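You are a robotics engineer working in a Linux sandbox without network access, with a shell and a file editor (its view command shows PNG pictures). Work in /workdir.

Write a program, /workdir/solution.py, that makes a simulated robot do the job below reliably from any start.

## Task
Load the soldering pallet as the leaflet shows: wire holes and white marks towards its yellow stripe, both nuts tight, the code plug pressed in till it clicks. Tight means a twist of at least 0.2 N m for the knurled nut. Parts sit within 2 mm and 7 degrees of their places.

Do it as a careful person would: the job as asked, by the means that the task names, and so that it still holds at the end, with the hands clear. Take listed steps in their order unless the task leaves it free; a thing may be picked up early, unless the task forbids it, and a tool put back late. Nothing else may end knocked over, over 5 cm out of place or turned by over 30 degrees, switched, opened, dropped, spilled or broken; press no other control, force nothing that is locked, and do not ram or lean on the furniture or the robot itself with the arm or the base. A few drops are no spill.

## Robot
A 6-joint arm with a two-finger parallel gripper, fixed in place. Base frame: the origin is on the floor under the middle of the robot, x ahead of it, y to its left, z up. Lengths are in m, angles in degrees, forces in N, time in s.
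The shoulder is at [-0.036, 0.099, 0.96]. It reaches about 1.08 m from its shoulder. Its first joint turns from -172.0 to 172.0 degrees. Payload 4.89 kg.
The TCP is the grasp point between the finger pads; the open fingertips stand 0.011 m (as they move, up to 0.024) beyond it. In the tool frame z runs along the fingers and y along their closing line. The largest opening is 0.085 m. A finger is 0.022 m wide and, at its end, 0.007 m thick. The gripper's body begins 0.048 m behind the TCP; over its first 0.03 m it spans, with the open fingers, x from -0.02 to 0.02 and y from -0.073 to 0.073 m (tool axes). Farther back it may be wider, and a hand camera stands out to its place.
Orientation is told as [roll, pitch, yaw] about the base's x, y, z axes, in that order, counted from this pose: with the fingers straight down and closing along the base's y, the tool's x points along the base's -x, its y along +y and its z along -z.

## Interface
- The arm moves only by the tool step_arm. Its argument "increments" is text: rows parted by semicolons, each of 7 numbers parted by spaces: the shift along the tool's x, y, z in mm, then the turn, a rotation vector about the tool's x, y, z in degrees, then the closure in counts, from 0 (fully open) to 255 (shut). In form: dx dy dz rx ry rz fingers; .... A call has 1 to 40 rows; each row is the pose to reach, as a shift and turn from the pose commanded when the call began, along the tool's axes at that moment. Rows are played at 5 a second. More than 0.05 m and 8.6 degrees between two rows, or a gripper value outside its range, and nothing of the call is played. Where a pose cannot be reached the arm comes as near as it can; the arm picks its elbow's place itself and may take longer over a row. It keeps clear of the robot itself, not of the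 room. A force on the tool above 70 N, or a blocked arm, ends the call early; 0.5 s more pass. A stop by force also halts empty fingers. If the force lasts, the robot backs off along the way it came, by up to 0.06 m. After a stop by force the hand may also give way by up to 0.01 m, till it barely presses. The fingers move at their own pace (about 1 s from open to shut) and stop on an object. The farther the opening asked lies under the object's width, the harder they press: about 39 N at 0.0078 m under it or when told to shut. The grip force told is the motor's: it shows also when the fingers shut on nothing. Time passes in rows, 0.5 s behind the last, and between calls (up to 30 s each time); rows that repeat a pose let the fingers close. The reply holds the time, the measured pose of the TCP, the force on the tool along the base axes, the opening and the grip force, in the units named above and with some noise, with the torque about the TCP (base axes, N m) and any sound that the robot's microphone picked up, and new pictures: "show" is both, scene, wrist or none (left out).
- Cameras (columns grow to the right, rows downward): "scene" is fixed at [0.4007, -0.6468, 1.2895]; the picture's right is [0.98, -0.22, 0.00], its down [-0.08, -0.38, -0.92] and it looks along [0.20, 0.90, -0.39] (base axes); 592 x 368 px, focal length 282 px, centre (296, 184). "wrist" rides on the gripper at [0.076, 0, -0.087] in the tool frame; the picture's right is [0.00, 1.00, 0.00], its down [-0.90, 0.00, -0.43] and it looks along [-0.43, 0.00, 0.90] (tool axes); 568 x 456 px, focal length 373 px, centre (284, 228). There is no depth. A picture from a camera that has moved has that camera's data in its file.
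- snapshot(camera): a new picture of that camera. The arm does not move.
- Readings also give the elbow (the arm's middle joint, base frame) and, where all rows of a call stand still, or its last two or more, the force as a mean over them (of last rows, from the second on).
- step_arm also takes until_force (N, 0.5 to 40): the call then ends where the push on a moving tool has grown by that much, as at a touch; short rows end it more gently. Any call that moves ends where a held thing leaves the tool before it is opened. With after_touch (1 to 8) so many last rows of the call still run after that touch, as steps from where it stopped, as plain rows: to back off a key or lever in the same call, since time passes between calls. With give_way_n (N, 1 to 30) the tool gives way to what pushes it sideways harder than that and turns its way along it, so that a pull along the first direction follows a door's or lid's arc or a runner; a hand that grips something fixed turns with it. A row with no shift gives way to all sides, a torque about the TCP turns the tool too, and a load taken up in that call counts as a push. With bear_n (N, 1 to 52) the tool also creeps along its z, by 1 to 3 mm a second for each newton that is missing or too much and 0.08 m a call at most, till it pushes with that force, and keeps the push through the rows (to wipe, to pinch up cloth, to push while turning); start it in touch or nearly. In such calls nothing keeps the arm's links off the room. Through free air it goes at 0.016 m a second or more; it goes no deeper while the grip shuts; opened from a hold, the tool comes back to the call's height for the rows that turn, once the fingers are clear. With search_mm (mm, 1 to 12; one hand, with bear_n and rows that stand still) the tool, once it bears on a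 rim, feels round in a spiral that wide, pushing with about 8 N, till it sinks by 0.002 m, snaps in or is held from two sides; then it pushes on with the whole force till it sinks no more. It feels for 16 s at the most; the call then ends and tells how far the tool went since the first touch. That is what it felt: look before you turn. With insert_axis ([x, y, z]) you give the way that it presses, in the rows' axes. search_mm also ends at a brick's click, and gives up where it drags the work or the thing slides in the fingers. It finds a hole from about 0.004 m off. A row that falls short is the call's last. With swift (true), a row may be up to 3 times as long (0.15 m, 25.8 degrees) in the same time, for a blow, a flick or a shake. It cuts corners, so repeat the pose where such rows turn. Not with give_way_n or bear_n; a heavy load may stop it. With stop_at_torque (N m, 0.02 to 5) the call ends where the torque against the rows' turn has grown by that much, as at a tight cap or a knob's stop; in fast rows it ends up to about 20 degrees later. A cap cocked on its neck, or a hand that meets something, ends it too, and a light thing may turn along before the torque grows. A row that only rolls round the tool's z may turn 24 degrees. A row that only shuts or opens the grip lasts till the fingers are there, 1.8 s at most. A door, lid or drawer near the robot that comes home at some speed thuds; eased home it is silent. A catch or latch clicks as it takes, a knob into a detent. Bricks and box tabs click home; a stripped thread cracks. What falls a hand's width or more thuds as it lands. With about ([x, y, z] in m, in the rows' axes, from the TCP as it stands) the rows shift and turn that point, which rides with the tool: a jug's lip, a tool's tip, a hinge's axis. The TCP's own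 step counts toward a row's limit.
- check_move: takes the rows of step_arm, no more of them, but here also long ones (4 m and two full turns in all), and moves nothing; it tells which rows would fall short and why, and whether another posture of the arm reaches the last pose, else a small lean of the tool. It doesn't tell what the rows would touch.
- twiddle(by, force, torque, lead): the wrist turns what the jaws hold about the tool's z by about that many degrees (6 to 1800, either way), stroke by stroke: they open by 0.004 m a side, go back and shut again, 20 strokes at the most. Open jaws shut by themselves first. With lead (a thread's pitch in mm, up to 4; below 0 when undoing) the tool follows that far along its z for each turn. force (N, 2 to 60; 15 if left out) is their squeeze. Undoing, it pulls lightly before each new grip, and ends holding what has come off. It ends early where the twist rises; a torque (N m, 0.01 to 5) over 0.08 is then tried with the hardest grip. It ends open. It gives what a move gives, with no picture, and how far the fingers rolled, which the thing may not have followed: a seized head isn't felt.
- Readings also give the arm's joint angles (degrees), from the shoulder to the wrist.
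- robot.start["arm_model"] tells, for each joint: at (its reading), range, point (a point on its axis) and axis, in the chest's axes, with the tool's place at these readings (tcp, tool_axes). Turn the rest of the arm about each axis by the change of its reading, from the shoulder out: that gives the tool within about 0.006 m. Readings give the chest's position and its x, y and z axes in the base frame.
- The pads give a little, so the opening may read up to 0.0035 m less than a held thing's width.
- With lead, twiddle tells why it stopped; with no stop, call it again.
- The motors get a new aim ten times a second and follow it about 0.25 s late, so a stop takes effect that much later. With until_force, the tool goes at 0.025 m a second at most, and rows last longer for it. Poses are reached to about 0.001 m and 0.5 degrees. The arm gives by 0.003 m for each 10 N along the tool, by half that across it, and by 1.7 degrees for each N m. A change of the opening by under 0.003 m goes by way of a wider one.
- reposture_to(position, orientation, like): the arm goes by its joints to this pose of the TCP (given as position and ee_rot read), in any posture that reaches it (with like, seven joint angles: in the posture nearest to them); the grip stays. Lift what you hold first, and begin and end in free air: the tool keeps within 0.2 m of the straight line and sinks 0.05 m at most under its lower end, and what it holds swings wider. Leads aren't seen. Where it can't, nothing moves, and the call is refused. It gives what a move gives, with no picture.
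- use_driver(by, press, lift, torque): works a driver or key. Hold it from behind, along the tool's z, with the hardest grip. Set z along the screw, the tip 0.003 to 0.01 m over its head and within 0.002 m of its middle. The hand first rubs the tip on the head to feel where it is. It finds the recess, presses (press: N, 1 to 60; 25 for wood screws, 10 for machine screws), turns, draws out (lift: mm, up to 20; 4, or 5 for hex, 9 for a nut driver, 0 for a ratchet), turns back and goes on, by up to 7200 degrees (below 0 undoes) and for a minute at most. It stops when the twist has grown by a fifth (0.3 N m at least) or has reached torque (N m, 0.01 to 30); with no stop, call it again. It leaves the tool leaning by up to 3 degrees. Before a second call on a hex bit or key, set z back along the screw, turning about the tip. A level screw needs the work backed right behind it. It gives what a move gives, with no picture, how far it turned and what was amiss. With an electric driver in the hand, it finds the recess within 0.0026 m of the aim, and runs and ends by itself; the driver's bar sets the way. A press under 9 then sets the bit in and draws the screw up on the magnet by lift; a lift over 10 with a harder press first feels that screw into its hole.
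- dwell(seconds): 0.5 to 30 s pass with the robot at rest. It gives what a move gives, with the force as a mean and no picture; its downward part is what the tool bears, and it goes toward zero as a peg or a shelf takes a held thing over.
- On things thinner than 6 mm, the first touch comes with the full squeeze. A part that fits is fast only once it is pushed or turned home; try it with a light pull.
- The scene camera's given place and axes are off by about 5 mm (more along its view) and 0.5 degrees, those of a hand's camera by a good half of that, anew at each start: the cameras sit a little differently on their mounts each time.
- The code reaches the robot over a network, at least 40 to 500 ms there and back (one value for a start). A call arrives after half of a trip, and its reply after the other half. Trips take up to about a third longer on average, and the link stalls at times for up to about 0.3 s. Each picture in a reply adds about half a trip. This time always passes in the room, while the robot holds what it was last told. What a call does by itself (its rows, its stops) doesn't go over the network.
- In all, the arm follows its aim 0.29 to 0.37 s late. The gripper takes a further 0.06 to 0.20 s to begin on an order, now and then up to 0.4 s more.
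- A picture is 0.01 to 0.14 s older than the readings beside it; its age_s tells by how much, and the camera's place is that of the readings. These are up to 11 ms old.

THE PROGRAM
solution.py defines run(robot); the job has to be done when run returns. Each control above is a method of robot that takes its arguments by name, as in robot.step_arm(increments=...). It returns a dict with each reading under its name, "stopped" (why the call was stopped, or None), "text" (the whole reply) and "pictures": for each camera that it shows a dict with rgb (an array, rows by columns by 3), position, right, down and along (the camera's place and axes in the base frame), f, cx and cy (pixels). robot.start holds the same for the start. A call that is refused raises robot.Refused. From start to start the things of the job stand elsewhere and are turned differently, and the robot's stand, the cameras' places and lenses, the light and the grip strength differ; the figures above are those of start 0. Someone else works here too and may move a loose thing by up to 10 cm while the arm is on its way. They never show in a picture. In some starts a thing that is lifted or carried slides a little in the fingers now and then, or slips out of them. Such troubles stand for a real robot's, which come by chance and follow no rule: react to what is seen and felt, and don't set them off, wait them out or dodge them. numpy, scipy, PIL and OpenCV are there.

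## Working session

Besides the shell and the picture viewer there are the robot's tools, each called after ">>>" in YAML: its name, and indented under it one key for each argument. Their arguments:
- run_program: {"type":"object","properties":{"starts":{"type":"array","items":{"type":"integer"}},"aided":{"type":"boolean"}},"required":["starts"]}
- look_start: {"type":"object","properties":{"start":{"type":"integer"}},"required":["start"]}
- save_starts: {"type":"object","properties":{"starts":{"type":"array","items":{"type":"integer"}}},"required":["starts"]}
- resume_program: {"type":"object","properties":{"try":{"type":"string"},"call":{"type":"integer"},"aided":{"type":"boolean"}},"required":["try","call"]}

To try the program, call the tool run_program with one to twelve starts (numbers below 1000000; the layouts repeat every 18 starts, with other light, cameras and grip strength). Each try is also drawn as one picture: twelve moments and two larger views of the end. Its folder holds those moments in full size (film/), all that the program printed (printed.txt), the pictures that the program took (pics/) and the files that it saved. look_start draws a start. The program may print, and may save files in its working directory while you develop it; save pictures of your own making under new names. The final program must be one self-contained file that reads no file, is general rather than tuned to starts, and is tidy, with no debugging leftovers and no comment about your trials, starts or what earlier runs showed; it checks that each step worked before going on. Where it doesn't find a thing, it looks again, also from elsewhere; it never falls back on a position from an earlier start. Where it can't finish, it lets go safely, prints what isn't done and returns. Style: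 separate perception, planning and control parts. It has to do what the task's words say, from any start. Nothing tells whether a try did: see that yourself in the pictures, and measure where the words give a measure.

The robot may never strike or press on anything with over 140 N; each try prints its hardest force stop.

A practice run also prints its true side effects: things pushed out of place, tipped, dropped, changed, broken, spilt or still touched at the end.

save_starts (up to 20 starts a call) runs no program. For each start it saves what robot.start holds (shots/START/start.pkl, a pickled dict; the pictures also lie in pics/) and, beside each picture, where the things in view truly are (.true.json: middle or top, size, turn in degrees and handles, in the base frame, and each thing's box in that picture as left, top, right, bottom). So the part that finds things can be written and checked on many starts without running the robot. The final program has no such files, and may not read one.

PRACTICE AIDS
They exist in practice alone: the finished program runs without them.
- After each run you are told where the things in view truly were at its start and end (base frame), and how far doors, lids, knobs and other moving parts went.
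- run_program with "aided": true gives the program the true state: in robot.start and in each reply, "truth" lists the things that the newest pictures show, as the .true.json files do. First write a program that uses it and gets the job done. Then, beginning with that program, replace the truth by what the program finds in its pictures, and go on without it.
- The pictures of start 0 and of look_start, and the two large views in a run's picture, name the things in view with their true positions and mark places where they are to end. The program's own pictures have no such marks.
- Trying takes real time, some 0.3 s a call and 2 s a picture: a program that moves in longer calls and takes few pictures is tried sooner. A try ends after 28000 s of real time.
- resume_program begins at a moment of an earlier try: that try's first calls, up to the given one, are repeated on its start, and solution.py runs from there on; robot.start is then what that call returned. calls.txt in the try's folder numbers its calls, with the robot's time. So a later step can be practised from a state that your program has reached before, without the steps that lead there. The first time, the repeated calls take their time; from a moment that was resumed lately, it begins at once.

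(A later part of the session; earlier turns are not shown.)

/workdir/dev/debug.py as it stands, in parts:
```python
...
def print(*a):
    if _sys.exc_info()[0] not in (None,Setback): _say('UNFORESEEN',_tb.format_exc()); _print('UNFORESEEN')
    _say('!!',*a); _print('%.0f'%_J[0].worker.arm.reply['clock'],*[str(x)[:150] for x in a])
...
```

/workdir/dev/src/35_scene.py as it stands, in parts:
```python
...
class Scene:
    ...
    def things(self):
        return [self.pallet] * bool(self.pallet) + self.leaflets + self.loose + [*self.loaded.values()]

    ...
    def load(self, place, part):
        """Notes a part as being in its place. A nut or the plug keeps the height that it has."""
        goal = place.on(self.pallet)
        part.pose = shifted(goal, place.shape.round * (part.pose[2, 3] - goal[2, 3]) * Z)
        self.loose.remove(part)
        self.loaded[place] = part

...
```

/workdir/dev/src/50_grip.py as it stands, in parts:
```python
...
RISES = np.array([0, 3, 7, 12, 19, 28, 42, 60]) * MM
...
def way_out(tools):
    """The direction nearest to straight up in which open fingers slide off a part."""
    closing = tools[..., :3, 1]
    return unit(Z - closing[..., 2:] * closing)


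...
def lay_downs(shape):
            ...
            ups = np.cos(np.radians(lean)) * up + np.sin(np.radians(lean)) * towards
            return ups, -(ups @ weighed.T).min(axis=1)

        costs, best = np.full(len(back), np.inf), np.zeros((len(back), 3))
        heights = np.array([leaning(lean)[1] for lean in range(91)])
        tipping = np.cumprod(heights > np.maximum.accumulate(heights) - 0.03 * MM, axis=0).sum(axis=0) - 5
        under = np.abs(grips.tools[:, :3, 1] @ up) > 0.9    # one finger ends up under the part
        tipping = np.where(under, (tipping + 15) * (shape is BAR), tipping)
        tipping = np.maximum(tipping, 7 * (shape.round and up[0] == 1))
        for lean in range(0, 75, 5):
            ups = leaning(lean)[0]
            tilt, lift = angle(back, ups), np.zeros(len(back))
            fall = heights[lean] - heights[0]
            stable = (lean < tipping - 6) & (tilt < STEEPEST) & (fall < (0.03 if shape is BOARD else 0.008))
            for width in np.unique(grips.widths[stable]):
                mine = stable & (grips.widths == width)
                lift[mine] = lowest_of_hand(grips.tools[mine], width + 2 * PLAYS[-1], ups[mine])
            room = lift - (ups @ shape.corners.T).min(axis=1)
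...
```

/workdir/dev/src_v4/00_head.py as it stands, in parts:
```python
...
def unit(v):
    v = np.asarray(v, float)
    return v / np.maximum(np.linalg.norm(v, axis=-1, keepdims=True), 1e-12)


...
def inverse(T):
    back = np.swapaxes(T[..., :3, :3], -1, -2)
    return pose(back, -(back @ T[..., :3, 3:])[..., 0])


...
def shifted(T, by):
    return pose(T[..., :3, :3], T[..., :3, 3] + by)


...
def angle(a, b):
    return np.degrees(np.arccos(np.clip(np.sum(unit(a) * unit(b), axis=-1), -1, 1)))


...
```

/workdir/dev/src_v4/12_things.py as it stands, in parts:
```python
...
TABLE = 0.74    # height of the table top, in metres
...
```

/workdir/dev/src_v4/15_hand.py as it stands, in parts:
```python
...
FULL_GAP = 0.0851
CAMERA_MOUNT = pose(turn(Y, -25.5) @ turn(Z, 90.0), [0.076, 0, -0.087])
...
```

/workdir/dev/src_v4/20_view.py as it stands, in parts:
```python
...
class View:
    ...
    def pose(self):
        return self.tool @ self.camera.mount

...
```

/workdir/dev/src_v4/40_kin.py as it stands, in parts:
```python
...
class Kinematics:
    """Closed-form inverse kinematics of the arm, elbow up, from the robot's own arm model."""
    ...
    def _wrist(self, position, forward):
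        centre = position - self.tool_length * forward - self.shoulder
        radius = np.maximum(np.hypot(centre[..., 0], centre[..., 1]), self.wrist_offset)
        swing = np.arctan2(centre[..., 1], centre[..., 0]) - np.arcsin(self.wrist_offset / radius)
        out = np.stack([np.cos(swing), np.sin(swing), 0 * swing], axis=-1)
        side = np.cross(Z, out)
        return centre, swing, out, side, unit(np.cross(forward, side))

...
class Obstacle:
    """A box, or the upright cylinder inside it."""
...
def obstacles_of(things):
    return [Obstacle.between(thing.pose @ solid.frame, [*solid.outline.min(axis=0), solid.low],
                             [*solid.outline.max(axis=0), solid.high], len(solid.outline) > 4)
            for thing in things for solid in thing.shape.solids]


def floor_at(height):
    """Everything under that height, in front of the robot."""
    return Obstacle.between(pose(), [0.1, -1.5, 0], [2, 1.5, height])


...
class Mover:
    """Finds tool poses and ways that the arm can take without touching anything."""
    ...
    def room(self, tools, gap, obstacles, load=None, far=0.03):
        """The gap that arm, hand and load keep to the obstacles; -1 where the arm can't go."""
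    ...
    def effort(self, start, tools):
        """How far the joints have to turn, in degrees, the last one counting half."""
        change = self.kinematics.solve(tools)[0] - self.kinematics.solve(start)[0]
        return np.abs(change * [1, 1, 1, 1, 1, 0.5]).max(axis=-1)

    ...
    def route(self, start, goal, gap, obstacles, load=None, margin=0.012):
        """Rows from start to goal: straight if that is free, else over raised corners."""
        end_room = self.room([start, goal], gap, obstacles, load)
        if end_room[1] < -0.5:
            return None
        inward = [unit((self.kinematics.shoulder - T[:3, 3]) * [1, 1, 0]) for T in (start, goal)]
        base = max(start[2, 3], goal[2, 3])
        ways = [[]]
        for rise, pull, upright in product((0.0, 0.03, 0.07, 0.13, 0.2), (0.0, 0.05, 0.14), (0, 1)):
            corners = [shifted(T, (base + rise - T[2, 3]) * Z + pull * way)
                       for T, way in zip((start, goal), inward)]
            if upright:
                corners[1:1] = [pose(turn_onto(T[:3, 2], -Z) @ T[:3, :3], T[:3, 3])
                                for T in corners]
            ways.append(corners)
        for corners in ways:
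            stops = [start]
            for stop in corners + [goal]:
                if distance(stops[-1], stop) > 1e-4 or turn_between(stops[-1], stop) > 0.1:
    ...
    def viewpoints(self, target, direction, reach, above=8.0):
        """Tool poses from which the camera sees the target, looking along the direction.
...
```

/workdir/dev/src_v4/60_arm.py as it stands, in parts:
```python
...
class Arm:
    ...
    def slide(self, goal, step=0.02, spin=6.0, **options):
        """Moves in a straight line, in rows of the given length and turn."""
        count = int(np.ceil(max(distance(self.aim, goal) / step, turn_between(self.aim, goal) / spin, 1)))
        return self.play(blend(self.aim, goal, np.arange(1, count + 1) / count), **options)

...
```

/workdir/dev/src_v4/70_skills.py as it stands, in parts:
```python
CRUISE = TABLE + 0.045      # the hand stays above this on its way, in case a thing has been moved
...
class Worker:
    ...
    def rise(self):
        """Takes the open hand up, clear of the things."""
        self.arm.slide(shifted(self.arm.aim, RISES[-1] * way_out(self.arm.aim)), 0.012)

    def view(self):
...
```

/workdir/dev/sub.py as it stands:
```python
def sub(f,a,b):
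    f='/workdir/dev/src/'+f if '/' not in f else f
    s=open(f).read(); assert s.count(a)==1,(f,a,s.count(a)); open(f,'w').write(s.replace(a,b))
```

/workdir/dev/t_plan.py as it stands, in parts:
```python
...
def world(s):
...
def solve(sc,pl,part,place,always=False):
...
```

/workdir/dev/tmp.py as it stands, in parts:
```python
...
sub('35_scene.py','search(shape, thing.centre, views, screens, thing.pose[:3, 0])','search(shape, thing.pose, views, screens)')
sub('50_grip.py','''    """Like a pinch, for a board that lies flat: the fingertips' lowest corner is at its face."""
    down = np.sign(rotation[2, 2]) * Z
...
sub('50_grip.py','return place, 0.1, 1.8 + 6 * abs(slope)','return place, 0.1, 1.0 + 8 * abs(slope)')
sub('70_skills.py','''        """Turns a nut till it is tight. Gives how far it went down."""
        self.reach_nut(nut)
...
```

View /workdir/runs/022_start116/film.png

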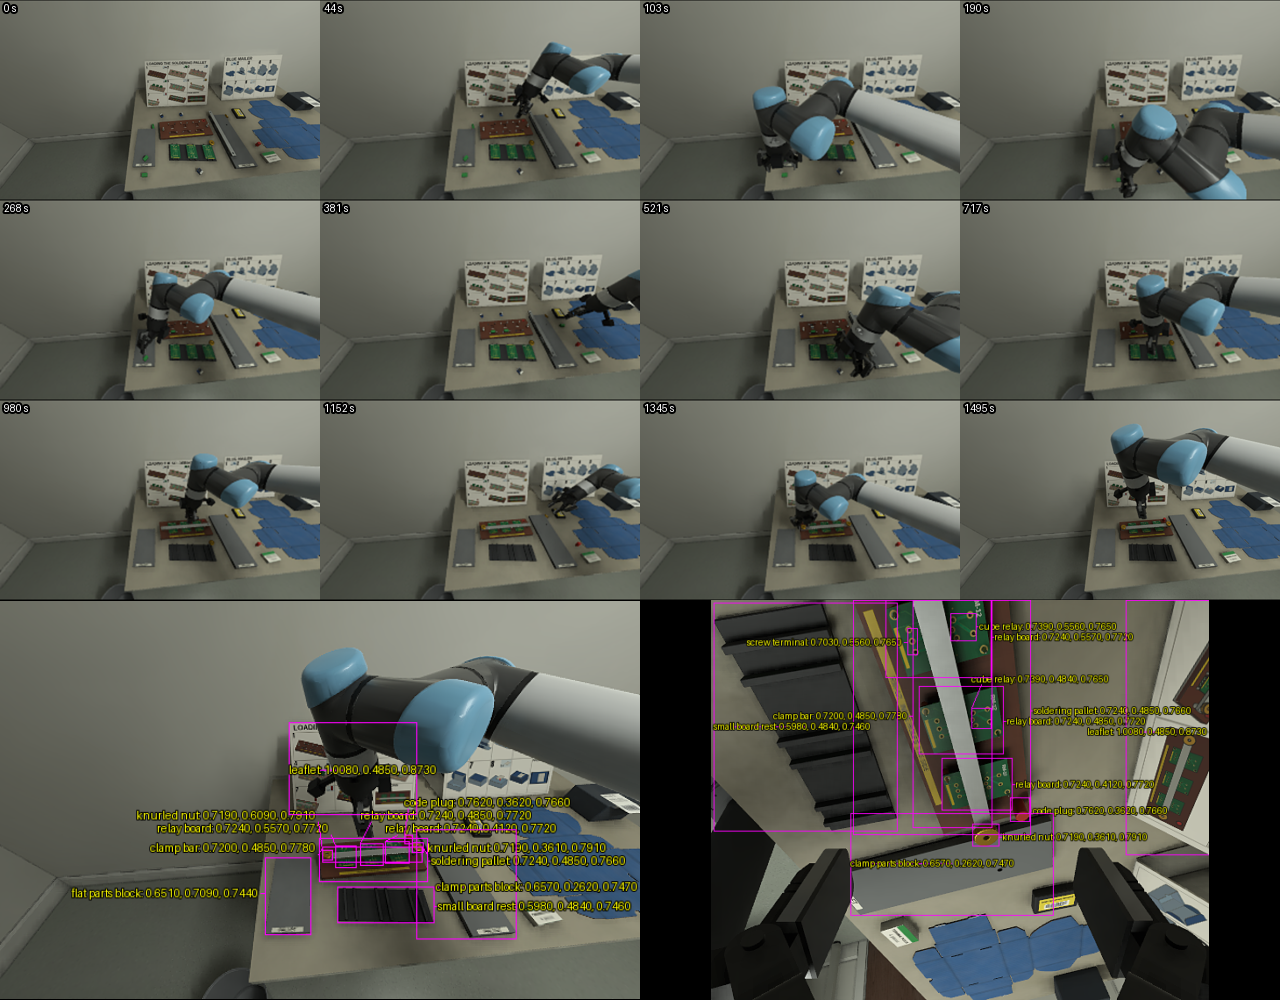

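```bash
cd /workdir/dev; export OMP_NUM_THREADS=1 OPENBLAS_NUM_THREADS=1; sed -n 46,62p ../runs/022_start116/calls.txt; for n in 047 050 057 060; do cat ../runs/022_start116/pics/${n}_wrist.json; echo; done; sed -n 26,72p src/40_kin.py
```

```text
46 170.0 s step_arm
47 172.5 s step_arm
48 173.7 s step_arm
49 175.8 s step_arm
50 177.0 s step_arm
51 179.8 s step_arm
52 181.1 s step_arm
53 190.1 s step_arm
54 191.3 s step_arm
55 195.4 s step_arm
56 196.7 s step_arm
57 203.8 s step_arm
58 205.0 s step_arm
59 210.9 s step_arm
60 212.1 s step_arm
61 213.6 s step_arm
62 214.9 s step_arm
{"position": [0.6251, 0.7087, 0.9108], "right": [-0.0048, -1.0, 0.0035], "down": [-0.7548, 0.0059, 0.656], "along": [-0.656, 0.0004, -0.7548], "f": 373.4, "cx": 284.0, "cy": 228.0, "age_s": 0.049}
{"position": [0.5257, 0.7857, 0.9197], "right": [0.9999, -0.0174, -0.0009], "down": [-0.0153, -0.9032, 0.4291], "along": [-0.0083, -0.429, -0.9033], "f": 373.4, "cx": 284.0, "cy": 228.0, "age_s": 0.047}
{"position": [0.5544, 0.4841, 1.2313], "right": [-0.0015, 1.0, 0.0035], "down": [0.8901, -0.0003, 0.4558], "along": [0.4558, 0.0038, -0.8901], "f": 373.4, "cx": 284.0, "cy": 228.0, "age_s": 0.049}
{"position": [0.7273, 0.3465, 0.956], "right": [-0.9659, 0.2118, 0.1486], "down": [0.2562, 0.7046, 0.6617], "along": [0.0354, 0.6773, -0.7349], "f": 373.4, "cx": 284.0, "cy": 228.0, "age_s": 0.044}
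    def _wrist(self, position, forward):
        centre = position - self.tool_length * forward - self.shoulder
        radius = np.maximum(np.hypot(centre[..., 0], centre[..., 1]), self.wrist_offset)
        swing = np.arctan2(centre[..., 1], centre[..., 0]) - np.arcsin(self.wrist_offset / radius)
        out = np.stack([np.cos(swing), np.sin(swing), 0 * swing], axis=-1)
        side = np.cross(Z, out)
        return centre, swing, out, side, unit(np.cross(forward, side))

    def solve(self, tools):
        """Joint angles, whether they can be taken, and spheres along the links."""
        forward = tools[..., :3, 2]
        centre, swing, out, side, link = self._wrist(tools[..., :3, 3], forward)
        knuckle = centre - self.wrist_link * link
        along, up = np.sum(knuckle * out, axis=-1), knuckle[..., 2]
        bend = np.arccos(np.clip((along ** 2 + up ** 2 - self.upper ** 2 - self.fore ** 2)
                                 / (2 * self.upper * self.fore), -1, 1))
        lift = np.arctan2(along, up) - np.arctan2(self.fore * np.sin(bend),
                                                  self.upper + self.fore * np.cos(bend))
        pitch = lift + bend + np.arctan2(link[..., 2], np.sum(link * out, axis=-1))
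        yaw = np.arccos(np.clip(np.sum(forward * side, axis=-1), -1, 1))
        roll = np.arctan2(np.sum(tools[..., :3, 0] * np.cross(link, forward), axis=-1),
                          -np.sum(tools[..., :3, 0] * link, axis=-1))
        joints = np.degrees(np.stack([swing, lift, bend, pitch, yaw, roll], axis=-1))
        low = np.maximum(self.limits[:, 0] + 2, [-180, -180, 16, -180, 22, -180])
        high = np.minimum(self.limits[:, 1] - 2, [180, 180, 180, 270, 158, 180])
        usable = np.all((joints > low) & (joints < high), axis=-1) & (along > NEAREST_WRIST)

        elbow = self.upper * (np.sin(lift)[..., None] * out + np.cos(lift)[..., None] * Z)
        elbow = elbow + self.elbow_offset * side
        forearm_end = knuckle - (self.wrist_offset - self.elbow_offset) * side
        links = [centre + 0.015 * link, centre - 0.05 * link, knuckle - 0.015 * link,
                 knuckle - 0.06 * side, forearm_end - 0.015 * side]
        links += [forearm_end + share * (elbow - forearm_end) for share in (0.2, 0.4, 0.7, 1.0)]
        return joints, usable, np.stack(links, axis=-2) + self.shoulder

    def sweep(self, A, B, steps):
        """Poses from A to B in a straight line, with the last joint inside its range."""
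        share = np.arange(1, steps + 1) / steps
        position = A[:3, 3] + share[:, None] * (B[:3, 3] - A[:3, 3])
        forward = blend(pose(), pose(turn_onto(A[:3, 2], B[:3, 2])), share)[:, :3, :3] @ A[:3, 2]
        first, last = np.radians(self.solve(np.array([A, B]))[0][:, 5])
        roll = (first + share * (last - first))[:, None]
        link = self._wrist(position, forward)[4]
        across = np.sin(roll) * np.cross(link, forward) - np.cos(roll) * link
        return pose(np.stack([across, np.cross(forward, across), forward], axis=-1), position)
```

>>> save_starts:
  starts: [116]

```text
shots/116: start.pkl, pics/000_scene.true.json, pics/000_wrist.true.json
```

```bash
cd /workdir/dev; export OMP_NUM_THREADS=1 OPENBLAS_NUM_THREADS=1; cat > /tmp/d2.py <<'E'
import sys,json; sys.path.insert(0,'/workdir/dev')
from t_plan import *
sc,_=world(26); st=pickle.load(open('/workdir/shots/116/start.pkl','rb')); K=Kinematics(st); M=Mover(K)
print(sc.pallet.pose[:3,3], st['pictures']['scene']['position'])
fixed=[Obstacle(pose(position=st['pictures']['scene']['position']),np.full(3,.05))]
obs=obstacles_of(sc.things)+fixed+[floor_at(CRUISE)]
for n in ('044','047','050'):
    c=json.load(open('/workdir/runs/022_start116/pics/%s_wrist.json'%n)); T=pose(np.array([c['right'],c['down'],c['along']]).T,c['position'])@inverse(CAMERA_MOUNT)
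    T[:3,:3]=Rotation.from_matrix(T[:3,:3]).as_matrix()
    print(n,T[:3,3].round(3),'tilt %.0f'%angle(T[:3,2],-Z),K.solve(T)[0].round(0))
    for k in range(4):
        S=shifted(T,k*.06*way_out(T)); out=[]
        for x,y in [sc.pallet.pose[:2,3],(0.6,.33),(.6,.5)]:
            tools=M.viewpoints(np.array([x,y,TABLE]),unit([.35,0,-1]),.52); cost=.3*M.effort(S,tools)+angle(tools[:,:3,2],-Z)
            ok=[i for i in np.argsort(cost) if M.room(tools[i],FULL_GAP,obs)[0]>.004]
            out.append((len(ok),sum(M.route(S,tools[i],FULL_GAP,obs) is not None for i in ok[:3])))
        print('  rise',k,'room %.3f'%M.room(S,FULL_GAP,obs)[0],out)
E
timeout 200 python3 /tmp/d2.py; cd ../runs/022_start116; ls pics | grep wrist.png | sort -n | sed -n '19,23p'; python3 - <<'E'
import re
L=[l.split() for l in open('calls.txt')]; import glob
P={int(f.split('/')[1].split('_')[0]) for f in glob.glob('pics/*_wrist.png')}
t=[float(l[1]) for l in L]
print(' '.join('%s%s:%.1f'%('*'*(int(l[0]) in P),l[0],t[i]-t[i-1]) for i,l in enumerate(L) if 0<i<82))
E
```

```text
[0.72492421 0.4849385  0.74000001] [0.4026 0.6498 1.2889]
044 [0.532 0.698 0.846] tilt 17 [ 44.  49.  68. 132.  82.  -1.]
  rise 0 room 0.030 [(16, 3), (23, 3), (15, 0)]
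  rise 1 room 0.030 [(16, 0), (23, 0), (15, 0)]
  rise 2 room -0.015 [(16, 0), (23, 0), (15, 0)]
  rise 3 room -0.035 [(16, 3), (23, 3), (15, 1)]
047 [0.529 0.709 0.847] tilt 15 [  44.   66.   29.   83.   79. -136.]
  rise 0 room 0.030 [(16, 0), (23, 0), (15, 0)]
  rise 1 room 0.015 [(16, 0), (23, 0), (15, 0)]
  rise 2 room -1.000 [(16, 0), (23, 0), (15, 0)]
  rise 3 room -1.000 [(16, 0), (23, 0), (15, 0)]
050 [0.524 0.71  0.833] tilt 0 [ 48.  58.  48. 106.  90. 139.]
  rise 0 room 0.030 [(16, 0), (23, 0), (15, 0)]
  rise 1 room 0.022 [(16, 0), (23, 0), (15, 0)]
  rise 2 room -0.038 [(16, 0), (23, 0), (15, 0)]
  rise 3 room -0.087 [(16, 3), (23, 0), (15, 0)]
050_wrist.png
057_wrist.png
060_wrist.png
062_wrist.png
065_wrist.png
2:2.0 *3:1.2 4:4.2 5:1.2 *6:2.3 7:1.2 *8:2.5 9:1.2 10:2.2 *11:1.3 12:2.1 *13:1.2 14:2.3 15:1.2 *16:3.2 17:2.1 *18:2.4 19:1.2 20:2.5 *21:1.2 22:4.1 *23:1.2 24:3.3 25:1.3 *26:4.4 27:1.3 28:3.4 *29:2.1 30:30.5 *31:1.2 32:4.1 33:1.3 *34:5.1 35:1.2 36:13.2 *37:1.2 38:2.5 39:16.8 40:16.5 *41:3.5 42:1.2 43:4.2 *44:1.3 45:4.0 46:1.3 *47:2.5 48:1.2 49:2.1 *50:1.2 51:2.8 52:1.3 53:9.0 54:1.2 55:4.1 56:1.3 *57:7.1 58:1.2 59:5.9 *60:1.2 61:1.5 *62:1.3 63:1.2 64:4.0 *65:1.2 66:1.3 *67:1.2 68:1.9 *69:2.4 70:1.8 71:6.1 *72:1.2 73:3.4 *74:1.2 75:1.6 76:1.2 *77:1.2 78:3.0 *79:1.7 80:2.2 81:1.2 82:2.4
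```

```bash
cd /workdir/dev; export OMP_NUM_THREADS=1 OPENBLAS_NUM_THREADS=1; cp -r src src_v5; python3 - <<'E'
from sub import sub
sub('40_kin.py','''        """Rows from start to goal: straight if that is free, else over raised corners."""''',
'''        """Rows from start to goal: straight if that is free, else over high or low corners."""''')
sub('40_kin.py','''        base = max(start[2, 3], goal[2, 3])
        ways = [[]]
        for rise, pull, upright in product((0.0, 0.03, 0.07, 0.13, 0.2), (0.0, 0.05, 0.14), (0, 1)):
            corners = [shifted(T, (base + rise - T[2, 3]) * Z + pull * way)
''','''        low, high = sorted([start[2, 3], goal[2, 3]])
        heights = [high + rise for rise in (0.0, 0.03, 0.07, 0.13, 0.2)] + [low + 0.03, low]
        ways = [[]]
        for height, pull, upright in product(heights, (0.0, 0.05, 0.14), (0, 1)):
            corners = [shifted(T, (height - T[2, 3]) * Z + pull * way)
''')
sub('70_skills.py','''        """Takes the open hand up, clear of the things."""
        self.arm.slide(shifted(self.arm.aim, RISES[-1] * way_out(self.arm.aim)), 0.012)
''','''        """Takes the open hand up, if it is down among the things."""
        if self.arm.aim[2, 3] < TABLE + 0.09:
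            self.arm.slide(shifted(self.arm.aim, RISES[-1] * way_out(self.arm.aim)), 0.012)
''')
E
timeout 300 python3 /tmp/d2.py
```

```text
[0.72492421 0.4849385  0.74000001] [0.4026 0.6498 1.2889]
044 [0.532 0.698 0.846] tilt 17 [ 44.  49.  68. 132.  82.  -1.]
  rise 0 room 0.030 [(16, 3), (23, 3), (15, 2)]
  rise 1 room 0.030 [(16, 3), (23, 3), (15, 2)]
  rise 2 room -0.015 [(16, 3), (23, 2), (15, 0)]
  rise 3 room -0.035 [(16, 3), (23, 3), (15, 2)]
047 [0.529 0.709 0.847] tilt 15 [  44.   66.   29.   83.   79. -136.]
  rise 0 room 0.030 [(16, 3), (23, 3), (15, 2)]
  rise 1 room 0.015 [(16, 3), (23, 0), (15, 0)]
  rise 2 room -1.000 [(16, 3), (23, 3), (15, 3)]
  rise 3 room -1.000 [(16, 0), (23, 0), (15, 0)]
050 [0.524 0.71  0.833] tilt 0 [ 48.  58.  48. 106.  90. 139.]
  rise 0 room 0.030 [(16, 3), (23, 3), (15, 2)]
  rise 1 room 0.022 [(16, 3), (23, 3), (15, 3)]
  rise 2 room -0.038 [(16, 0), (23, 0), (15, 0)]
  rise 3 room -0.087 [(16, 3), (23, 0), (15, 0)]
```

```bash
cd /workdir/dev; export OMP_NUM_THREADS=1 OPENBLAS_NUM_THREADS=1; python3 - <<'E'
from sub import sub
sub('70_skills.py',"TABLE + 0.09:","TABLE + 0.11:")
sub('50_grip.py','''        tipping = np.maximum(tipping, 7 * (shape.round and up[0] == 1))
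''','''        if shape.round and up[0]:
            tipping = np.maximum(tipping, 7)    # on its side it may roll, but it doesn't tip
''')
E
cd ..; dev/build.sh; (cd dev; python3 lint.py); grep -n -i "#.*\b\(trial\|try\|tries\|starts\|runs\|earlier\|debug\|todo\|dev\)\b" solution.py | head; grep -n "print(\|open(" solution.py; cat dev/src/20_view.py dev/src/25_fit.py | grep -n '"""\|#' | cut -c1-135 | head -90; cd dev; timeout 250 python3 t_plan.py 26 20 33 25 2>&1 | cut -c1-200
```

```text
unused globals ['FRONT', 'run']
unused methods/attrs []
unknown attrs ['CELL']
long lines 0 of 2634
661:# Which of those six ways a search may try.
933:    def footprint(self, outlines, margin):
1056:    return 1 - chart.footprint([apply(thing.pose, prism.corners) for thing in known
1066:            bars = chart.footprint([thing.corners for thing in known if thing.shape is BAR], 6 * MM)
1120:        self.extent = self.footprint([corners], 6 * MM)
1126:        levels = [(TABLE, self.bare & self.footprint([corners[corners[:, 2] < TABLE + 4 * MM]], 0))]
1127:        levels += [(thing.corners[:, 2].max(), self.footprint([thing.corners], 12 * MM))
1132:            surfaces.append(Surface(self, free & (1 - self.footprint(higher, 0)), height))
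1324:        area = self.table.extent & (1 - chart.footprint(sheets, 4 * MM))
2611:                print(f"Setback: {trouble}.")
2630:        print(f"Not done: {'; '.join(left)}." if left else "The pallet is loaded.")
1:# ======================================================================================
2:# Perception
3:# ======================================================================================
14:    """Colour without brightness as complex numbers: the angle is hue, the size saturation."""
21:    """The picture's values at pixel places (n, m, 2)."""
28:    """What has been learned about the hand camera: its mount and its colour cast."""
34:        """Sets the gains so that the table, the commonest warm grey, has no colour."""
49:    """Brightness, as a share of that of the table nearby."""
59:    """For each paint: how surely each pixel of the view shows it, from 0 to 1."""
70:        """A morphological filter whose window has that size on the table."""
74:    # White, grey and black look a little blue beside the warm table.
112:    """A picture of the hand camera, with the tool pose that it was taken from."""
128:        """Where points given in the camera's frame appear."""
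137:        """1 where the fingers are not in the way."""
149:        """A byte for each paint and pixel; 128 says nothing."""
154:        """From -1 to 1: what the picture says for that paint at pixel places (n, m, 2)."""
158:# ---- Fitting a shape to pictures -----------------------------------------------------
160:# How far a fit may move a thing: along three axes in metres, and about them in degrees.
169:# Which of those six ways a search may try.
175:    """Some of a shape's spots for each paint: columns (x, y, z, 1) and planes scaled by area."""
187:    """For each pose, roughly: the area that looks as the shape would, less the area that doesn't."""
202:    """Which of a shape's points the view shows, past the fingers, itself and other things."""
212:    """Agreeing less disagreeing area, the area shown, and the area that faces the views."""
227:    """Improves each pose by random steps that shrink. Gives the poses and their scores."""
247:    """Points on a shape's edges, each with the line in a picture that it should lie on."""
257:    """Looks for the shape's visible edges within `reach` pixels of where they should be."""
297:    """Pixel errors, and their change with the pose and with the camera's mount."""
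309:    """A pose, with the share of edges and of area that bear it out."""
323:    """Lays the shape's edges onto those in the views.
326:    them. With `calibrate`, the camera's mount is corrected as well."""
354:    """The rotations with which the shape lies with that direction up, at each heading."""
360:    """The poses in which the bulk of the shape would fill nearly the same space."""
371:    """The best poses that are turned clearly differently from each other."""
380:    """Fits from these first guesses, the likeliest first."""
395:    """The fits of a shape that lies anyhow close to a rough pose, the likeliest first.
397:    For a board or the bar, the rough pose also tells along which line the x axis lies."""
screw terminal 40440 [11830, 10242, 10242, 12541, 12541, 5928] 1.9 6.4 220
relay 48276 [12300, 10919, 10919, 12952, 12869, 11458] 2.4 11.9 250
board 13156 [8922, 8962] 0.6 0.4 250
clamp bar 17632 [1542, 1090, 1090, 1736] 0.9 1.1 250
knurled nut 5900 [1266, 1504, 986] 0.3 0.3 250
code plug 6152 [0, 2432, 1775] 0.3 0.3 250
--- 26 8 250
  terminal t20 A0@0 c1.4 w12 tip(-9,0,9.3) tilt17>38 play7/7 j123 | D c1.3 w12 tip(0,0,8.3) tilt0>0 play7/4 j-67 1.4s
  relay t0 (3.7) | A0@0 c1.3 w16 tip(0,-1,7.1) tilt23>22 play7/7 j101 | D c1.2 w19 tip(0,-0,9.4) tilt0>0 play7/2 j112 1.3s
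--- 20 2 250
  relay t88 A20@8 c2.8 w19 tip(3,-0,11.7) tilt13>55 play7/7 j38 | D c1.1 w19 tip(0,-0,9.4) tilt0>0 play7/2 j-51 1.3s
  board t37 D c2.5 w64 tip(-8,0,-2.7) tilt30>7 play7/4 j-57 4.9s
--- 33 15 250
  relay t90 A15@8 c2.8 w19 tip(-1,-0,8.9) tilt23>52 play7/7 j-147 | D c1.2 w19 tip(0,-0,9.4) tilt0>0 play7/2 j113 2.2s
  board t170 A70@8 c6.8 w64 tip(-0,0,-3.9) tilt54>50 play4/7 j22 | D c4.5 w46 SKIM tip(0,-11,3.0) tilt7>8 play7/4 j22 8.3s
--- 25 7 250
  terminal t91 A15@8 c4.3 w23 tip(0,3,5.8) tilt39>38 play2/7 j-125 | D c1.3 w12 tip(0,0,8.3) tilt0>0 play7/4 j107 2.5s
  bar t90 A50@15 c5.5 w12 tip(0,3,6.0) tilt0>40 play7/2 j18 | D c1.6 w18 tip(0,0,6.2) tilt0>0 play7/4 j-74 1.5s
```

>>> run_program:
  starts: [108,109,110,129,114,115,134,117,120,122,123,125]

```text
start 108: the program ran to its end; ended at 1360 s after 591 calls; force stops 0; side effects: none; picture: runs/024_start108/film.png
truly, at the start (base frame, m): screw terminal middle [0.525, 0.529, 0.751], turned 36.0 degrees; cube relay middle [0.417, 0.526, 0.751], turned -71.0 degrees; relay board middle [0.479, 0.461, 0.754], turned -87.0 degrees; screw terminal middle [0.744, 0.468, 0.751], turned 165.0 degrees; cube relay middle [0.418, 0.601, 0.751], turned -53.0 degrees; relay board middle [0.484, 0.381, 0.754], turned 93.0 degrees; screw terminal middle [0.722, 0.33, 0.751], turned -72.0 degrees; cube relay middle [0.719, 0.624, 0.751], turned 153.0 degrees; relay board middle [0.489, 0.293, 0.754], turned -86.0 degrees; clamp bar middle [0.565, 0.188, 0.761], turned 5.0 degrees; knurled nut middle [0.502, 0.399, 0.761], turned -146.0 degrees; knurled nut middle [0.47, 0.238, 0.746], turned 103.0 degrees; code plug middle [0.532, 0.037, 0.757], turned 43.0 degrees; small board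 rest middle [0.484, 0.381, 0.746], turned -87.0 degrees
truly, at the end (base frame, m): screw terminal middle [0.604, 0.456, 0.765], turned -90.0 degrees; cube relay middle [0.64, 0.457, 0.765], turned -90.0 degrees; relay board middle [0.625, 0.385, 0.772], turned -90.0 degrees; screw terminal middle [0.604, 0.313, 0.765], turned -90.0 degrees; cube relay middle [0.64, 0.313, 0.765], turned -90.0 degrees; relay board middle [0.625, 0.313, 0.772], turned -90.0 degrees; screw terminal middle [0.604, 0.385, 0.765], turned -90.0 degrees; cube relay middle [0.64, 0.385, 0.765], turned -90.0 degrees; relay board middle [0.625, 0.457, 0.772], turned -90.0 degrees; clamp bar middle [0.62, 0.384, 0.778], turned 90.0 degrees; knurled nut middle [0.62, 0.509, 0.791], turned 66.0 degrees; knurled nut middle [0.62, 0.261, 0.791], turned -41.0 degrees; code plug middle [0.663, 0.263, 0.766], turned 23.0 degrees; soldering pallet middle [0.625, 0.385, 0.766], turned -90.0 degrees; small board rest middle [0.484, 0.381, 0.746], turned -87.0 degrees; flat parts block middle [0.555, 0.607, 0.744], turned -90.0 degrees
truly, parts that move: blue mailer left inner wall turns from 90 (shut) to 0 (open) degrees: 0 at the start, 0 to 0 on the way, 0 at the end; blue mailer left wall top turns from 90 (shut) to 0 (open) degrees: 0 at the start, 0 to 0 on the way, 0 at the end
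The pallet is loaded.

start 109: the program ran to its end; ended at 1497 s after 657 calls; force stops 0; side effects: none; picture: runs/024_start109/film.png
truly, at the start (base frame, m): screw terminal middle [0.611, 0.674, 0.756], turned -49.0 degrees; relay board middle [0.617, 0.503, 0.754], turned -91.0 degrees; screw terminal middle [0.538, 0.502, 0.751], turned 144.0 degrees; cube relay middle [0.61, 0.593, 0.759], turned 107.0 degrees; relay board middle [0.616, 0.423, 0.754], turned 89.0 degrees; relay board middle [0.615, 0.343, 0.754], turned -91.0 degrees; clamp bar middle [0.721, 0.077, 0.749], turned -8.0 degrees; knurled nut middle [0.553, 0.101, 0.751], turned 144.0 degrees; red board tray middle [0.035, 0.73, 0.766], turned 0.0 degrees
truly, at the end (base frame, m): screw terminal middle [0.704, 0.312, 0.765], turned -90.0 degrees; cube relay middle [0.74, 0.385, 0.765], turned -90.0 degrees; relay board middle [0.725, 0.312, 0.772], turned -90.0 degrees; cube relay middle [0.74, 0.313, 0.765], turned -90.0 degrees; relay board middle [0.725, 0.456, 0.772], turned -90.0 degrees; screw terminal middle [0.704, 0.456, 0.765], turned -89.0 degrees; cube relay middle [0.74, 0.456, 0.765], turned -90.0 degrees; relay board middle [0.725, 0.385, 0.772], turned -90.0 degrees; clamp bar middle [0.72, 0.385, 0.778], turned 90.0 degrees; knurled nut middle [0.72, 0.261, 0.791], turned -136.0 degrees; code plug middle [0.763, 0.263, 0.766], turned -170.0 degrees; soldering pallet middle [0.725, 0.385, 0.766], turned -90.0 degrees; small board rest middle [0.616, 0.423, 0.746], turned -91.0 degrees; flat parts block middle [0.643, 0.616, 0.744], turned -86.0 degrees; leaflet middle [0.99, 0.302, 0.873], turned -93.0 degrees; clamp parts block middle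 [0.675, 0.16, 0.747], turned -90.0 degrees
truly, parts that move: blue mailer left inner wall turns from 90 (shut) to 0 (open) degrees: 0 at the start, 0 to 0 on the way, 0 at the end; blue mailer left wall top turns from 90 (shut) to 0 (open) degrees: 0 at the start, 0 to 0 on the way, 0 at the end; blue mailer left outer wall turns from 90 (shut) to 0 (open) degrees: -0 at the start, -0 to -0 on the way, -0 at the end; blue mailer left front ear turns from 90 (shut) to 0 (open) degrees: -0 at the start, -0 to -0 on the way, -0 at the end; blue mailer left back ear turns from 90 (shut) to 0 (open) degrees: 0 at the start, 0 to 0 on the way, 0 at the end; blue mailer left lid wing turns from 90 (shut) to 0 (open) degrees: 0 at the start, 0 to 0 on the way, 0 at the end; blue mailer back wall turns from 90 (shut) to 0 (open) degrees: -0 at the start, -0 to -0 on the way, -0 at the end; blue mailer lid turns from 90 (shut) to 0 (open) degrees: -0 at the start, -0 to -0 on the way, -0 at the end
The pallet is loaded.

start 110: the program ran to its end; ended at 1445 s after 649 calls; force stops 0; side effects: none; picture: runs/024_start110/film.png
truly, at the start (base frame, m): screw terminal middle [0.302, 0.741, 0.751], turned -159.0 degrees; cube relay middle [0.381, 0.73, 0.759], turned -17.0 degrees; relay board middle [0.358, 0.555, 0.754], turned -94.0 degrees; screw terminal middle [0.514, 0.672, 0.759], turned -18.0 degrees; relay board middle [0.354, 0.485, 0.759], turned 86.0 degrees; screw terminal middle [0.365, 0.694, 0.759], turned 22.0 degrees; cube relay middle [0.307, 0.655, 0.751], turned -63.0 degrees; relay board middle [0.347, 0.396, 0.754], turned -94.0 degrees; clamp bar middle [0.486, 0.259, 0.761], turned -3.0 degrees; knurled nut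 middle [0.297, 0.307, 0.746], turned -143.0 degrees; knurled nut middle [0.348, 0.504, 0.753], turned 105.0 degrees; code plug middle [0.619, 0.327, 0.757], turned -21.0 degrees; small board rest middle [0.352, 0.476, 0.746], turned -94.0 degrees; soldering pallet middle [0.525, 0.485, 0.766], turned -90.0 degrees; flat parts block middle [0.455, 0.707, 0.744], turned -90.0 degrees; clamp parts block middle [0.479, 0.231, 0.747], turned -93.0 degrees
truly, at the end (base frame, m): screw terminal middle [0.501, 0.412, 0.765], turned -90.0 degrees; cube relay middle [0.537, 0.412, 0.765], turned -90.0 degrees; relay board middle [0.523, 0.556, 0.772], turned -90.0 degrees; screw terminal middle [0.501, 0.484, 0.765], turned -91.0 degrees; cube relay middle [0.538, 0.556, 0.765], turned -90.0 degrees; relay board middle [0.522, 0.412, 0.772], turned -91.0 degrees; screw terminal middle [0.502, 0.557, 0.765], turned -90.0 degrees; cube relay middle [0.538, 0.484, 0.765], turned -91.0 degrees; relay board middle [0.523, 0.484, 0.772], turned -91.0 degrees; clamp bar middle [0.518, 0.484, 0.778], turned 90.0 degrees; knurled nut middle [0.517, 0.36, 0.791], turned -85.0 degrees; code plug middle [0.56, 0.362, 0.766], turned 20.0 degrees; soldering pallet middle [0.523, 0.484, 0.766], turned -90.0 degrees; small board rest middle [0.352, 0.476, 0.746], turned -94.0 degrees; flat parts block middle [0.455, 0.707, 0.744], turned -90.0 degrees; leaflet middle [0.773, 0.466, 0.873], turned -88.0 degrees
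truly, parts that move: blue mailer left inner wall turns from 90 (shut) to 0 (open) degrees: 0 at the start, 0 to 0 on the way, 0 at the end; blue mailer left wall top turns from 90 (shut) to 0 (open) degrees: 0 at the start, 0 to 0 on the way, 0 at the end; blue mailer left outer wall turns from 90 (shut) to 0 (open) degrees: -0 at the start, -0 to -0 on the way, -0 at the end; blue mailer left front ear turns from 90 (shut) to 0 (open) degrees: -0 at the start, -0 to -0 on the way, -0 at the end; blue mailer left back ear turns from 90 (shut) to 0 (open) degrees: 0 at the start, 0 to 0 on the way, 0 at the end; blue mailer left lid wing turns from 90 (shut) to 0 (open) degrees: 0 at the start, 0 to 0 on the way, 0 at the end; blue mailer back wall turns from 90 (shut) to 0 (open) degrees: -0 at the start, -0 to -0 on the way, -0 at the end; blue mailer lid turns from 90 (shut) to 0 (open) degrees: -0 at the start, -0 to -0 on the way, -0 at the end
Setback: the knurled nut has slipped out of the fingers.
Setback: the knurled nut has slipped out of the fingers.
The pallet is loaded.

start 129: the program ran to its end; ended at 1274 s after 597 calls; force stops 0; side effects: none; picture: runs/024_start129/film.png
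truly, at the start (base frame, m): screw terminal middle [0.61, 0.715, 0.756], turned 117.0 degrees; cube relay middle [0.472, 0.728, 0.748], turned 105.0 degrees; relay board middle [0.466, 0.514, 0.754], turned -90.0 degrees; screw terminal middle [0.538, 0.526, 0.751], turned 92.0 degrees; cube relay middle [0.4, 0.65, 0.751], turned 171.0 degrees; relay board middle [0.466, 0.434, 0.754], turned 90.0 degrees; screw terminal middle [0.45, 0.572, 0.751], turned -32.0 degrees; cube relay middle [0.757, 0.518, 0.751], turned -154.0 degrees; relay board middle [0.466, 0.354, 0.754], turned -90.0 degrees; clamp bar middle [0.643, 0.072, 0.756], turned 65.0 degrees; code plug middle [0.709, 0.29, 0.757], turned -27.0 degrees
truly, at the end (base frame, m): screw terminal middle [0.603, 0.434, 0.765], turned -90.0 degrees; cube relay middle [0.64, 0.506, 0.765], turned -90.0 degrees; relay board middle [0.625, 0.434, 0.772], turned -90.0 degrees; screw terminal middle [0.603, 0.506, 0.765], turned -90.0 degrees; cube relay middle [0.64, 0.362, 0.765], turned -90.0 degrees; relay board middle [0.625, 0.506, 0.772], turned -90.0 degrees; screw terminal middle [0.604, 0.362, 0.765], turned -90.0 degrees; cube relay middle [0.639, 0.434, 0.765], turned -90.0 degrees; relay board middle [0.624, 0.362, 0.772], turned -90.0 degrees; clamp bar middle [0.62, 0.434, 0.778], turned 90.0 degrees; knurled nut middle [0.619, 0.31, 0.791], turned 90.0 degrees; code plug middle [0.662, 0.312, 0.766], turned 25.0 degrees; soldering pallet middle [0.624, 0.434, 0.766], turned -90.0 degrees; small board rest middle [0.466, 0.434, 0.746], turned -90.0 degrees; flat parts block middle [0.555, 0.657, 0.744], turned -90.0 degrees; leaflet middle [0.901, 0.385, 0.873], turned -88.0 degrees
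truly, parts that move: blue mailer left inner wall turns from 90 (shut) to 0 (open) degrees: -0 at the start, -0 to -0 on the way, -0 at the end; blue mailer left wall top turns from 90 (shut) to 0 (open) degrees: 0 at the start, 0 to 0 on the way, 0 at the end; blue mailer left outer wall turns from 90 (shut) to 0 (open) degrees: -0 at the start, -0 to -0 on the way, -0 at the end; blue mailer left front ear turns from 90 (shut) to 0 (open) degrees: -0 at the start, -0 to -0 on the way, -0 at the end; blue mailer left back ear turns from 90 (shut) to 0 (open) degrees: 0 at the start, 0 to 0 on the way, 0 at the end; blue mailer left lid wing turns from 90 (shut) to 0 (open) degrees: 0 at the start, 0 to 0 on the way, 0 at the end; blue mailer lid turns from 90 (shut) to 0 (open) degrees: -0 at the start, -0 to -0 on the way, -0 at the end; blue mailer back wall turns from 90 (shut) to 0 (open) degrees: 0 at the start, 0 to 0 on the way, 0 at the end
The pallet is loaded.

start 114: the program ran to its end; ended at 1171 s after 524 calls; force stops 0; side effects: none; picture: runs/024_start114/film.png
truly, at the start (base frame, m): relay board middle [0.417, 0.514, 0.754], turned -93.0 degrees; relay board middle [0.414, 0.434, 0.754], turned 87.0 degrees; relay board middle [0.41, 0.354, 0.754], turned -93.0 degrees; clamp bar middle [0.412, 0.117, 0.76], turned 115.0 degrees; knurled nut middle [0.691, 0.319, 0.746], turned -162.0 degrees; code plug middle [0.544, 0.111, 0.757], turned -125.0 degrees; board case middle [0.655, 0.06, 0.748], turned -6.0 degrees; blue mailer left back ear middle [0.57, -0.05, 0.741], turned to -0.0 degrees (shut 90.0, open 0.0); blue mailer left inner wall middle [0.485, 0.023, 0.742], turned to 0.0 degrees (shut 90.0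, open 0.0); blue mailer left lid wing middle [0.656, -0.061, 0.741], turned to 0.0 degrees (shut 90.0, open 0.0); blue mailer left wall top middle [0.485, -0.009, 0.741], turned to -0.0 degrees (shut 90.0, open 0.0); blue mailer left outer wall middle [0.485, -0.042, 0.741], turned to -0.0 degrees (shut 90.0, open 0.0); clamp parts block middle [0.525, 0.21, 0.747], turned -90.0 degrees; blue mailer back wall middle [0.571, -0.165, 0.741], turned to -0.0 degrees (shut 90.0, open 0.0); plug carton middle [0.392, 0.075, 0.748], turned -85.0 degrees; blue mailer lid middle [0.655, -0.165, 0.741], turned to -0.0 degrees (shut 90.0, open 0.0)
truly, at the end (base frame, m): screw terminal middle [0.553, 0.363, 0.765], turned -90.0 degrees; cube relay middle [0.59, 0.435, 0.765], turned -90.0 degrees; relay board middle [0.575, 0.362, 0.772], turned -90.0 degrees; screw terminal middle [0.554, 0.435, 0.765], turned -90.0 degrees; cube relay middle [0.589, 0.362, 0.765], turned -90.0 degrees; relay board middle [0.575, 0.506, 0.772], turned -90.0 degrees; screw terminal middle [0.554, 0.507, 0.765], turned -91.0 degrees; cube relay middle [0.59, 0.506, 0.765], turned -91.0 degrees; relay board middle [0.575, 0.434, 0.772], turned -90.0 degrees; clamp bar middle [0.57, 0.434, 0.778], turned -90.0 degrees; knurled nut middle [0.569, 0.31, 0.791], turned 155.0 degrees; code plug middle [0.612, 0.312, 0.766], turned -62.0 degrees; soldering pallet middle [0.575, 0.434, 0.766], turned -90.0 degrees; small board rest middle [0.414, 0.434, 0.746], turned -93.0 degrees; flat parts block middle [0.5, 0.663, 0.744], turned -90.0 degrees; leaflet middle [0.848, 0.381, 0.873], turned -92.0 degrees
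truly, parts that move: blue mailer left back ear turns from 90 (shut) to 0 (open) degrees: -0 at the start, -0 to -0 on the way, 0 at the end; blue mailer left inner wall turns from 90 (shut) to 0 (open) degrees: 0 at the start, 0 to 0 on the way, 0 at the end; blue mailer left lid wing turns from 90 (shut) to 0 (open) degrees: 0 at the start, 0 to 0 on the way, 0 at the end; blue mailer left wall top turns from 90 (shut) to 0 (open) degrees: -0 at the start, -0 to -0 on the way, -0 at the end; blue mailer left outer wall turns from 90 (shut) to 0 (open) degrees: -0 at the start, -0 to -0 on the way, -0 at the end; blue mailer back wall turns from 90 (shut) to 0 (open) degrees: -0 at the start, -0 to -0 on the way, -0 at the end; blue mailer lid turns from 90 (shut) to 0 (open) degrees: -0 at the start, -0 to -0 on the way, -0 at the end; blue mailer left front ear turns from 90 (shut) to 0 (open) degrees: -0 at the start, -0 to -0 on the way, -0 at the end
The pallet is loaded.

start 115: the program ran to its end; ended at 1439 s after 687 calls; force stops 0; side effects: none; picture: runs/024_start115/film.png
truly, at the start (base frame, m): screw terminal middle [0.591, 0.626, 0.746], turned -25.0 degrees; cube relay middle [0.727, 0.507, 0.759], turned 116.0 degrees; relay board middle [0.596, 0.42, 0.754], turned -104.0 degrees; screw terminal middle [0.693, 0.568, 0.759], turned 69.0 degrees; cube relay middle [0.795, 0.537, 0.751], turned -152.0 degrees; relay board middle [0.576, 0.342, 0.754], turned 76.0 degrees; screw terminal middle [0.809, 0.318, 0.751], turned -49.0 degrees; cube relay middle [0.526, 0.602, 0.751], turned 69.0 degrees; relay board middle [0.556, 0.265, 0.754], turned -104.0 degrees; clamp bar middle [0.516, 0.425, 0.749], turned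 76.0 degrees; knurled nut middle [0.648, 0.015, 0.746], turned -18.0 degrees; knurled nut middle [0.821, 0.361, 0.746], turned 102.0 degrees; small board rest middle [0.576, 0.342, 0.746], turned -104.0 degrees; soldering pallet middle [0.725, 0.335, 0.766], turned -90.0 degrees; flat parts block middle [0.659, 0.552, 0.744], turned -92.0 degrees; clamp parts block middle [0.675, 0.11, 0.747], turned -90.0 degrees
truly, at the end (base frame, m): screw terminal middle [0.704, 0.263, 0.765], turned -90.0 degrees; cube relay middle [0.74, 0.263, 0.765], turned -90.0 degrees; relay board middle [0.725, 0.335, 0.772], turned -90.0 degrees; screw terminal middle [0.705, 0.407, 0.765], turned -90.0 degrees; cube relay middle [0.74, 0.335, 0.765], turned -90.0 degrees; relay board middle [0.725, 0.407, 0.772], turned -90.0 degrees; screw terminal middle [0.704, 0.335, 0.765], turned -90.0 degrees; cube relay middle [0.74, 0.407, 0.765], turned -90.0 degrees; relay board middle [0.725, 0.263, 0.772], turned -90.0 degrees; clamp bar middle [0.721, 0.335, 0.778], turned 90.0 degrees; knurled nut middle [0.72, 0.211, 0.791], turned -5.0 degrees; code plug middle [0.763, 0.213, 0.766], turned -144.0 degrees; soldering pallet middle [0.725, 0.335, 0.766], turned -90.0 degrees; small board rest middle [0.576, 0.342, 0.746], turned -104.0 degrees; flat parts block middle [0.659, 0.552, 0.744], turned -92.0 degrees; leaflet middle [0.965, 0.343, 0.873], turned -87.0 degrees
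truly, parts that move: blue mailer left inner wall turns from 90 (shut) to 0 (open) degrees: 0 at the start, 0 to 0 on the way, 0 at the end; blue mailer left wall top turns from 90 (shut) to 0 (open) degrees: 0 at the start, 0 to 0 on the way, 0 at the end; blue mailer left outer wall turns from 90 (shut) to 0 (open) degrees: -0 at the start, -0 to -0 on the way, -0 at the end; blue mailer left front ear turns from 90 (shut) to 0 (open) degrees: -0 at the start, -0 to -0 on the way, -0 at the end; blue mailer left back ear turns from 90 (shut) to 0 (open) degrees: 0 at the start, 0 to 0 on the way, 0 at the end; blue mailer left lid wing turns from 90 (shut) to 0 (open) degrees: 0 at the start, 0 to 0 on the way, 0 at the end; blue mailer back wall turns from 90 (shut) to 0 (open) degrees: -0 at the start, -0 to -0 on the way, -0 at the end
Setback: the screw terminal has slipped out of the fingers.
Setback: the clamp bar has slipped out of the fingers.
The pallet is loaded.

start 134: the program ran to its end; ended at 1191 s after 564 calls; force stops 0; side effects: none; picture: runs/024_start134/film.png
truly, at the start (base frame, m): screw terminal middle [0.586, 0.705, 0.759], turned 132.0 degrees; cube relay middle [0.516, 0.474, 0.751], turned -57.0 degrees; relay board middle [0.607, 0.564, 0.754], turned -96.0 degrees; relay board middle [0.598, 0.484, 0.754], turned 84.0 degrees; relay board middle [0.59, 0.404, 0.754], turned -96.0 degrees; clamp bar middle [0.693, 0.299, 0.761], turned 0.0 degrees; knurled nut middle [0.633, 0.368, 0.746], turned 50.0 degrees; knurled nut middle [0.789, 0.201, 0.75], turned 117.0 degrees; code plug middle [0.599, 0.148, 0.757], turned -168.0 degrees; blue mailer front wall middle [0.549, -0.115, 0.741], turned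 to 0.0 degrees (shut 90.0, open 0.0); blue mailer left front ear middle [0.55, 0.0, 0.741], turned to -0.0 degrees (shut 90.0, open 0.0); blue mailer middle [0.635, -0.115, 0.741], turned -90.0 degrees; blue mailer left outer wall middle [0.635, 0.008, 0.741], turned to -0.0 degrees (shut 90.0, open 0.0); blue mailer left wall top middle [0.635, 0.041, 0.741], turned to 0.0 degrees (shut 90.0, open 0.0); blue mailer right front ear middle [0.55, -0.23, 0.741], turned to -0.0 degrees (shut 90.0, open 0.0); blue mailer left inner wall middle [0.635, 0.073, 0.741], turned to 0.0 degrees (shut 90.0, open 0.0)
truly, at the end (base frame, m): cube relay middle [0.74, 0.557, 0.765], turned -90.0 degrees; relay board middle [0.725, 0.413, 0.772], turned -90.0 degrees; screw terminal middle [0.704, 0.413, 0.765], turned -90.0 degrees; cube relay middle [0.74, 0.484, 0.765], turned -90.0 degrees; relay board middle [0.725, 0.485, 0.772], turned -90.0 degrees; screw terminal middle [0.704, 0.557, 0.765], turned -90.0 degrees; cube relay middle [0.74, 0.413, 0.765], turned -90.0 degrees; relay board middle [0.725, 0.557, 0.772], turned -90.0 degrees; clamp bar middle [0.72, 0.485, 0.778], turned 90.0 degrees; knurled nut middle [0.719, 0.361, 0.791], turned -131.0 degrees; code plug middle [0.762, 0.363, 0.766], turned -112.0 degrees; soldering pallet middle [0.725, 0.485, 0.766], turned -90.0 degrees; small board rest middle [0.598, 0.484, 0.746], turned -96.0 degrees; flat parts block middle [0.651, 0.709, 0.744], turned -94.0 degrees; leaflet middle [1.008, 0.485, 0.873], turned -92.0 degrees; clamp parts block middle [0.657, 0.262, 0.747], turned -91.0 degrees
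truly, parts that move: blue mailer front wall turns from 90 (shut) to 0 (open) degrees: 0 at the start, 0 to 0 on the way, 0 at the end; blue mailer left front ear turns from 90 (shut) to 0 (open) degrees: -0 at the start, -0 to -0 on the way, -0 at the end; blue mailer left outer wall turns from 90 (shut) to 0 (open) degrees: -0 at the start, -0 to -0 on the way, -0 at the end; blue mailer left wall top turns from 90 (shut) to 0 (open) degrees: 0 at the start, 0 to 0 on the way, 0 at the end; blue mailer right front ear turns from 90 (shut) to 0 (open) degrees: -0 at the start, -0 to -0 on the way, -0 at the end; blue mailer left inner wall turns from 90 (shut) to 0 (open) degrees: 0 at the start, 0 to 0 on the way, 0 at the end; blue mailer left back ear turns from 90 (shut) to 0 (open) degrees: 0 at the start, 0 to 0 on the way, 0 at the end; blue mailer left lid wing turns from 90 (shut) to 0 (open) degrees: 0 at the start, 0 to 0 on the way, 0 at the end
Setback: the relay is no longer where it was.
The pallet is loaded.

start 117: the program ran to its end; ended at 1223 s after 602 calls; force stops 0; side effects: none; picture: runs/024_start117/film.png
truly, at the start (base frame, m): screw terminal middle [0.616, 0.614, 0.759], turned 97.0 degrees; cube relay middle [0.546, 0.625, 0.759], turned -160.0 degrees; relay board middle [0.455, 0.503, 0.754], turned -88.0 degrees; screw terminal middle [0.385, 0.701, 0.751], turned -16.0 degrees; cube relay middle [0.381, 0.583, 0.751], turned -180.0 degrees; relay board middle [0.458, 0.423, 0.754], turned 92.0 degrees; screw terminal middle [0.681, 0.373, 0.751], turned 76.0 degrees; cube relay middle [0.361, 0.521, 0.751], turned -111.0 degrees; relay board middle [0.461, 0.343, 0.754], turned -88.0 degrees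; clamp bar middle [0.454, 0.353, 0.761], turned -107.0 degrees; knurled nut middle [0.539, 0.119, 0.746], turned 131.0 degrees; knurled nut middle [0.636, 0.076, 0.749], turned 119.0 degrees; code plug middle [0.667, 0.334, 0.757], turned 110.0 degrees; board case middle [0.652, 0.031, 0.748], turned -15.0 degrees; blue mailer left back ear middle [0.57, -0.05, 0.741], turned to 0.0 degrees (shut 90.0, open 0.0); blue mailer left lid wing middle [0.656, -0.061, 0.741], turned to 0.0 degrees (shut 90.0, open 0.0)
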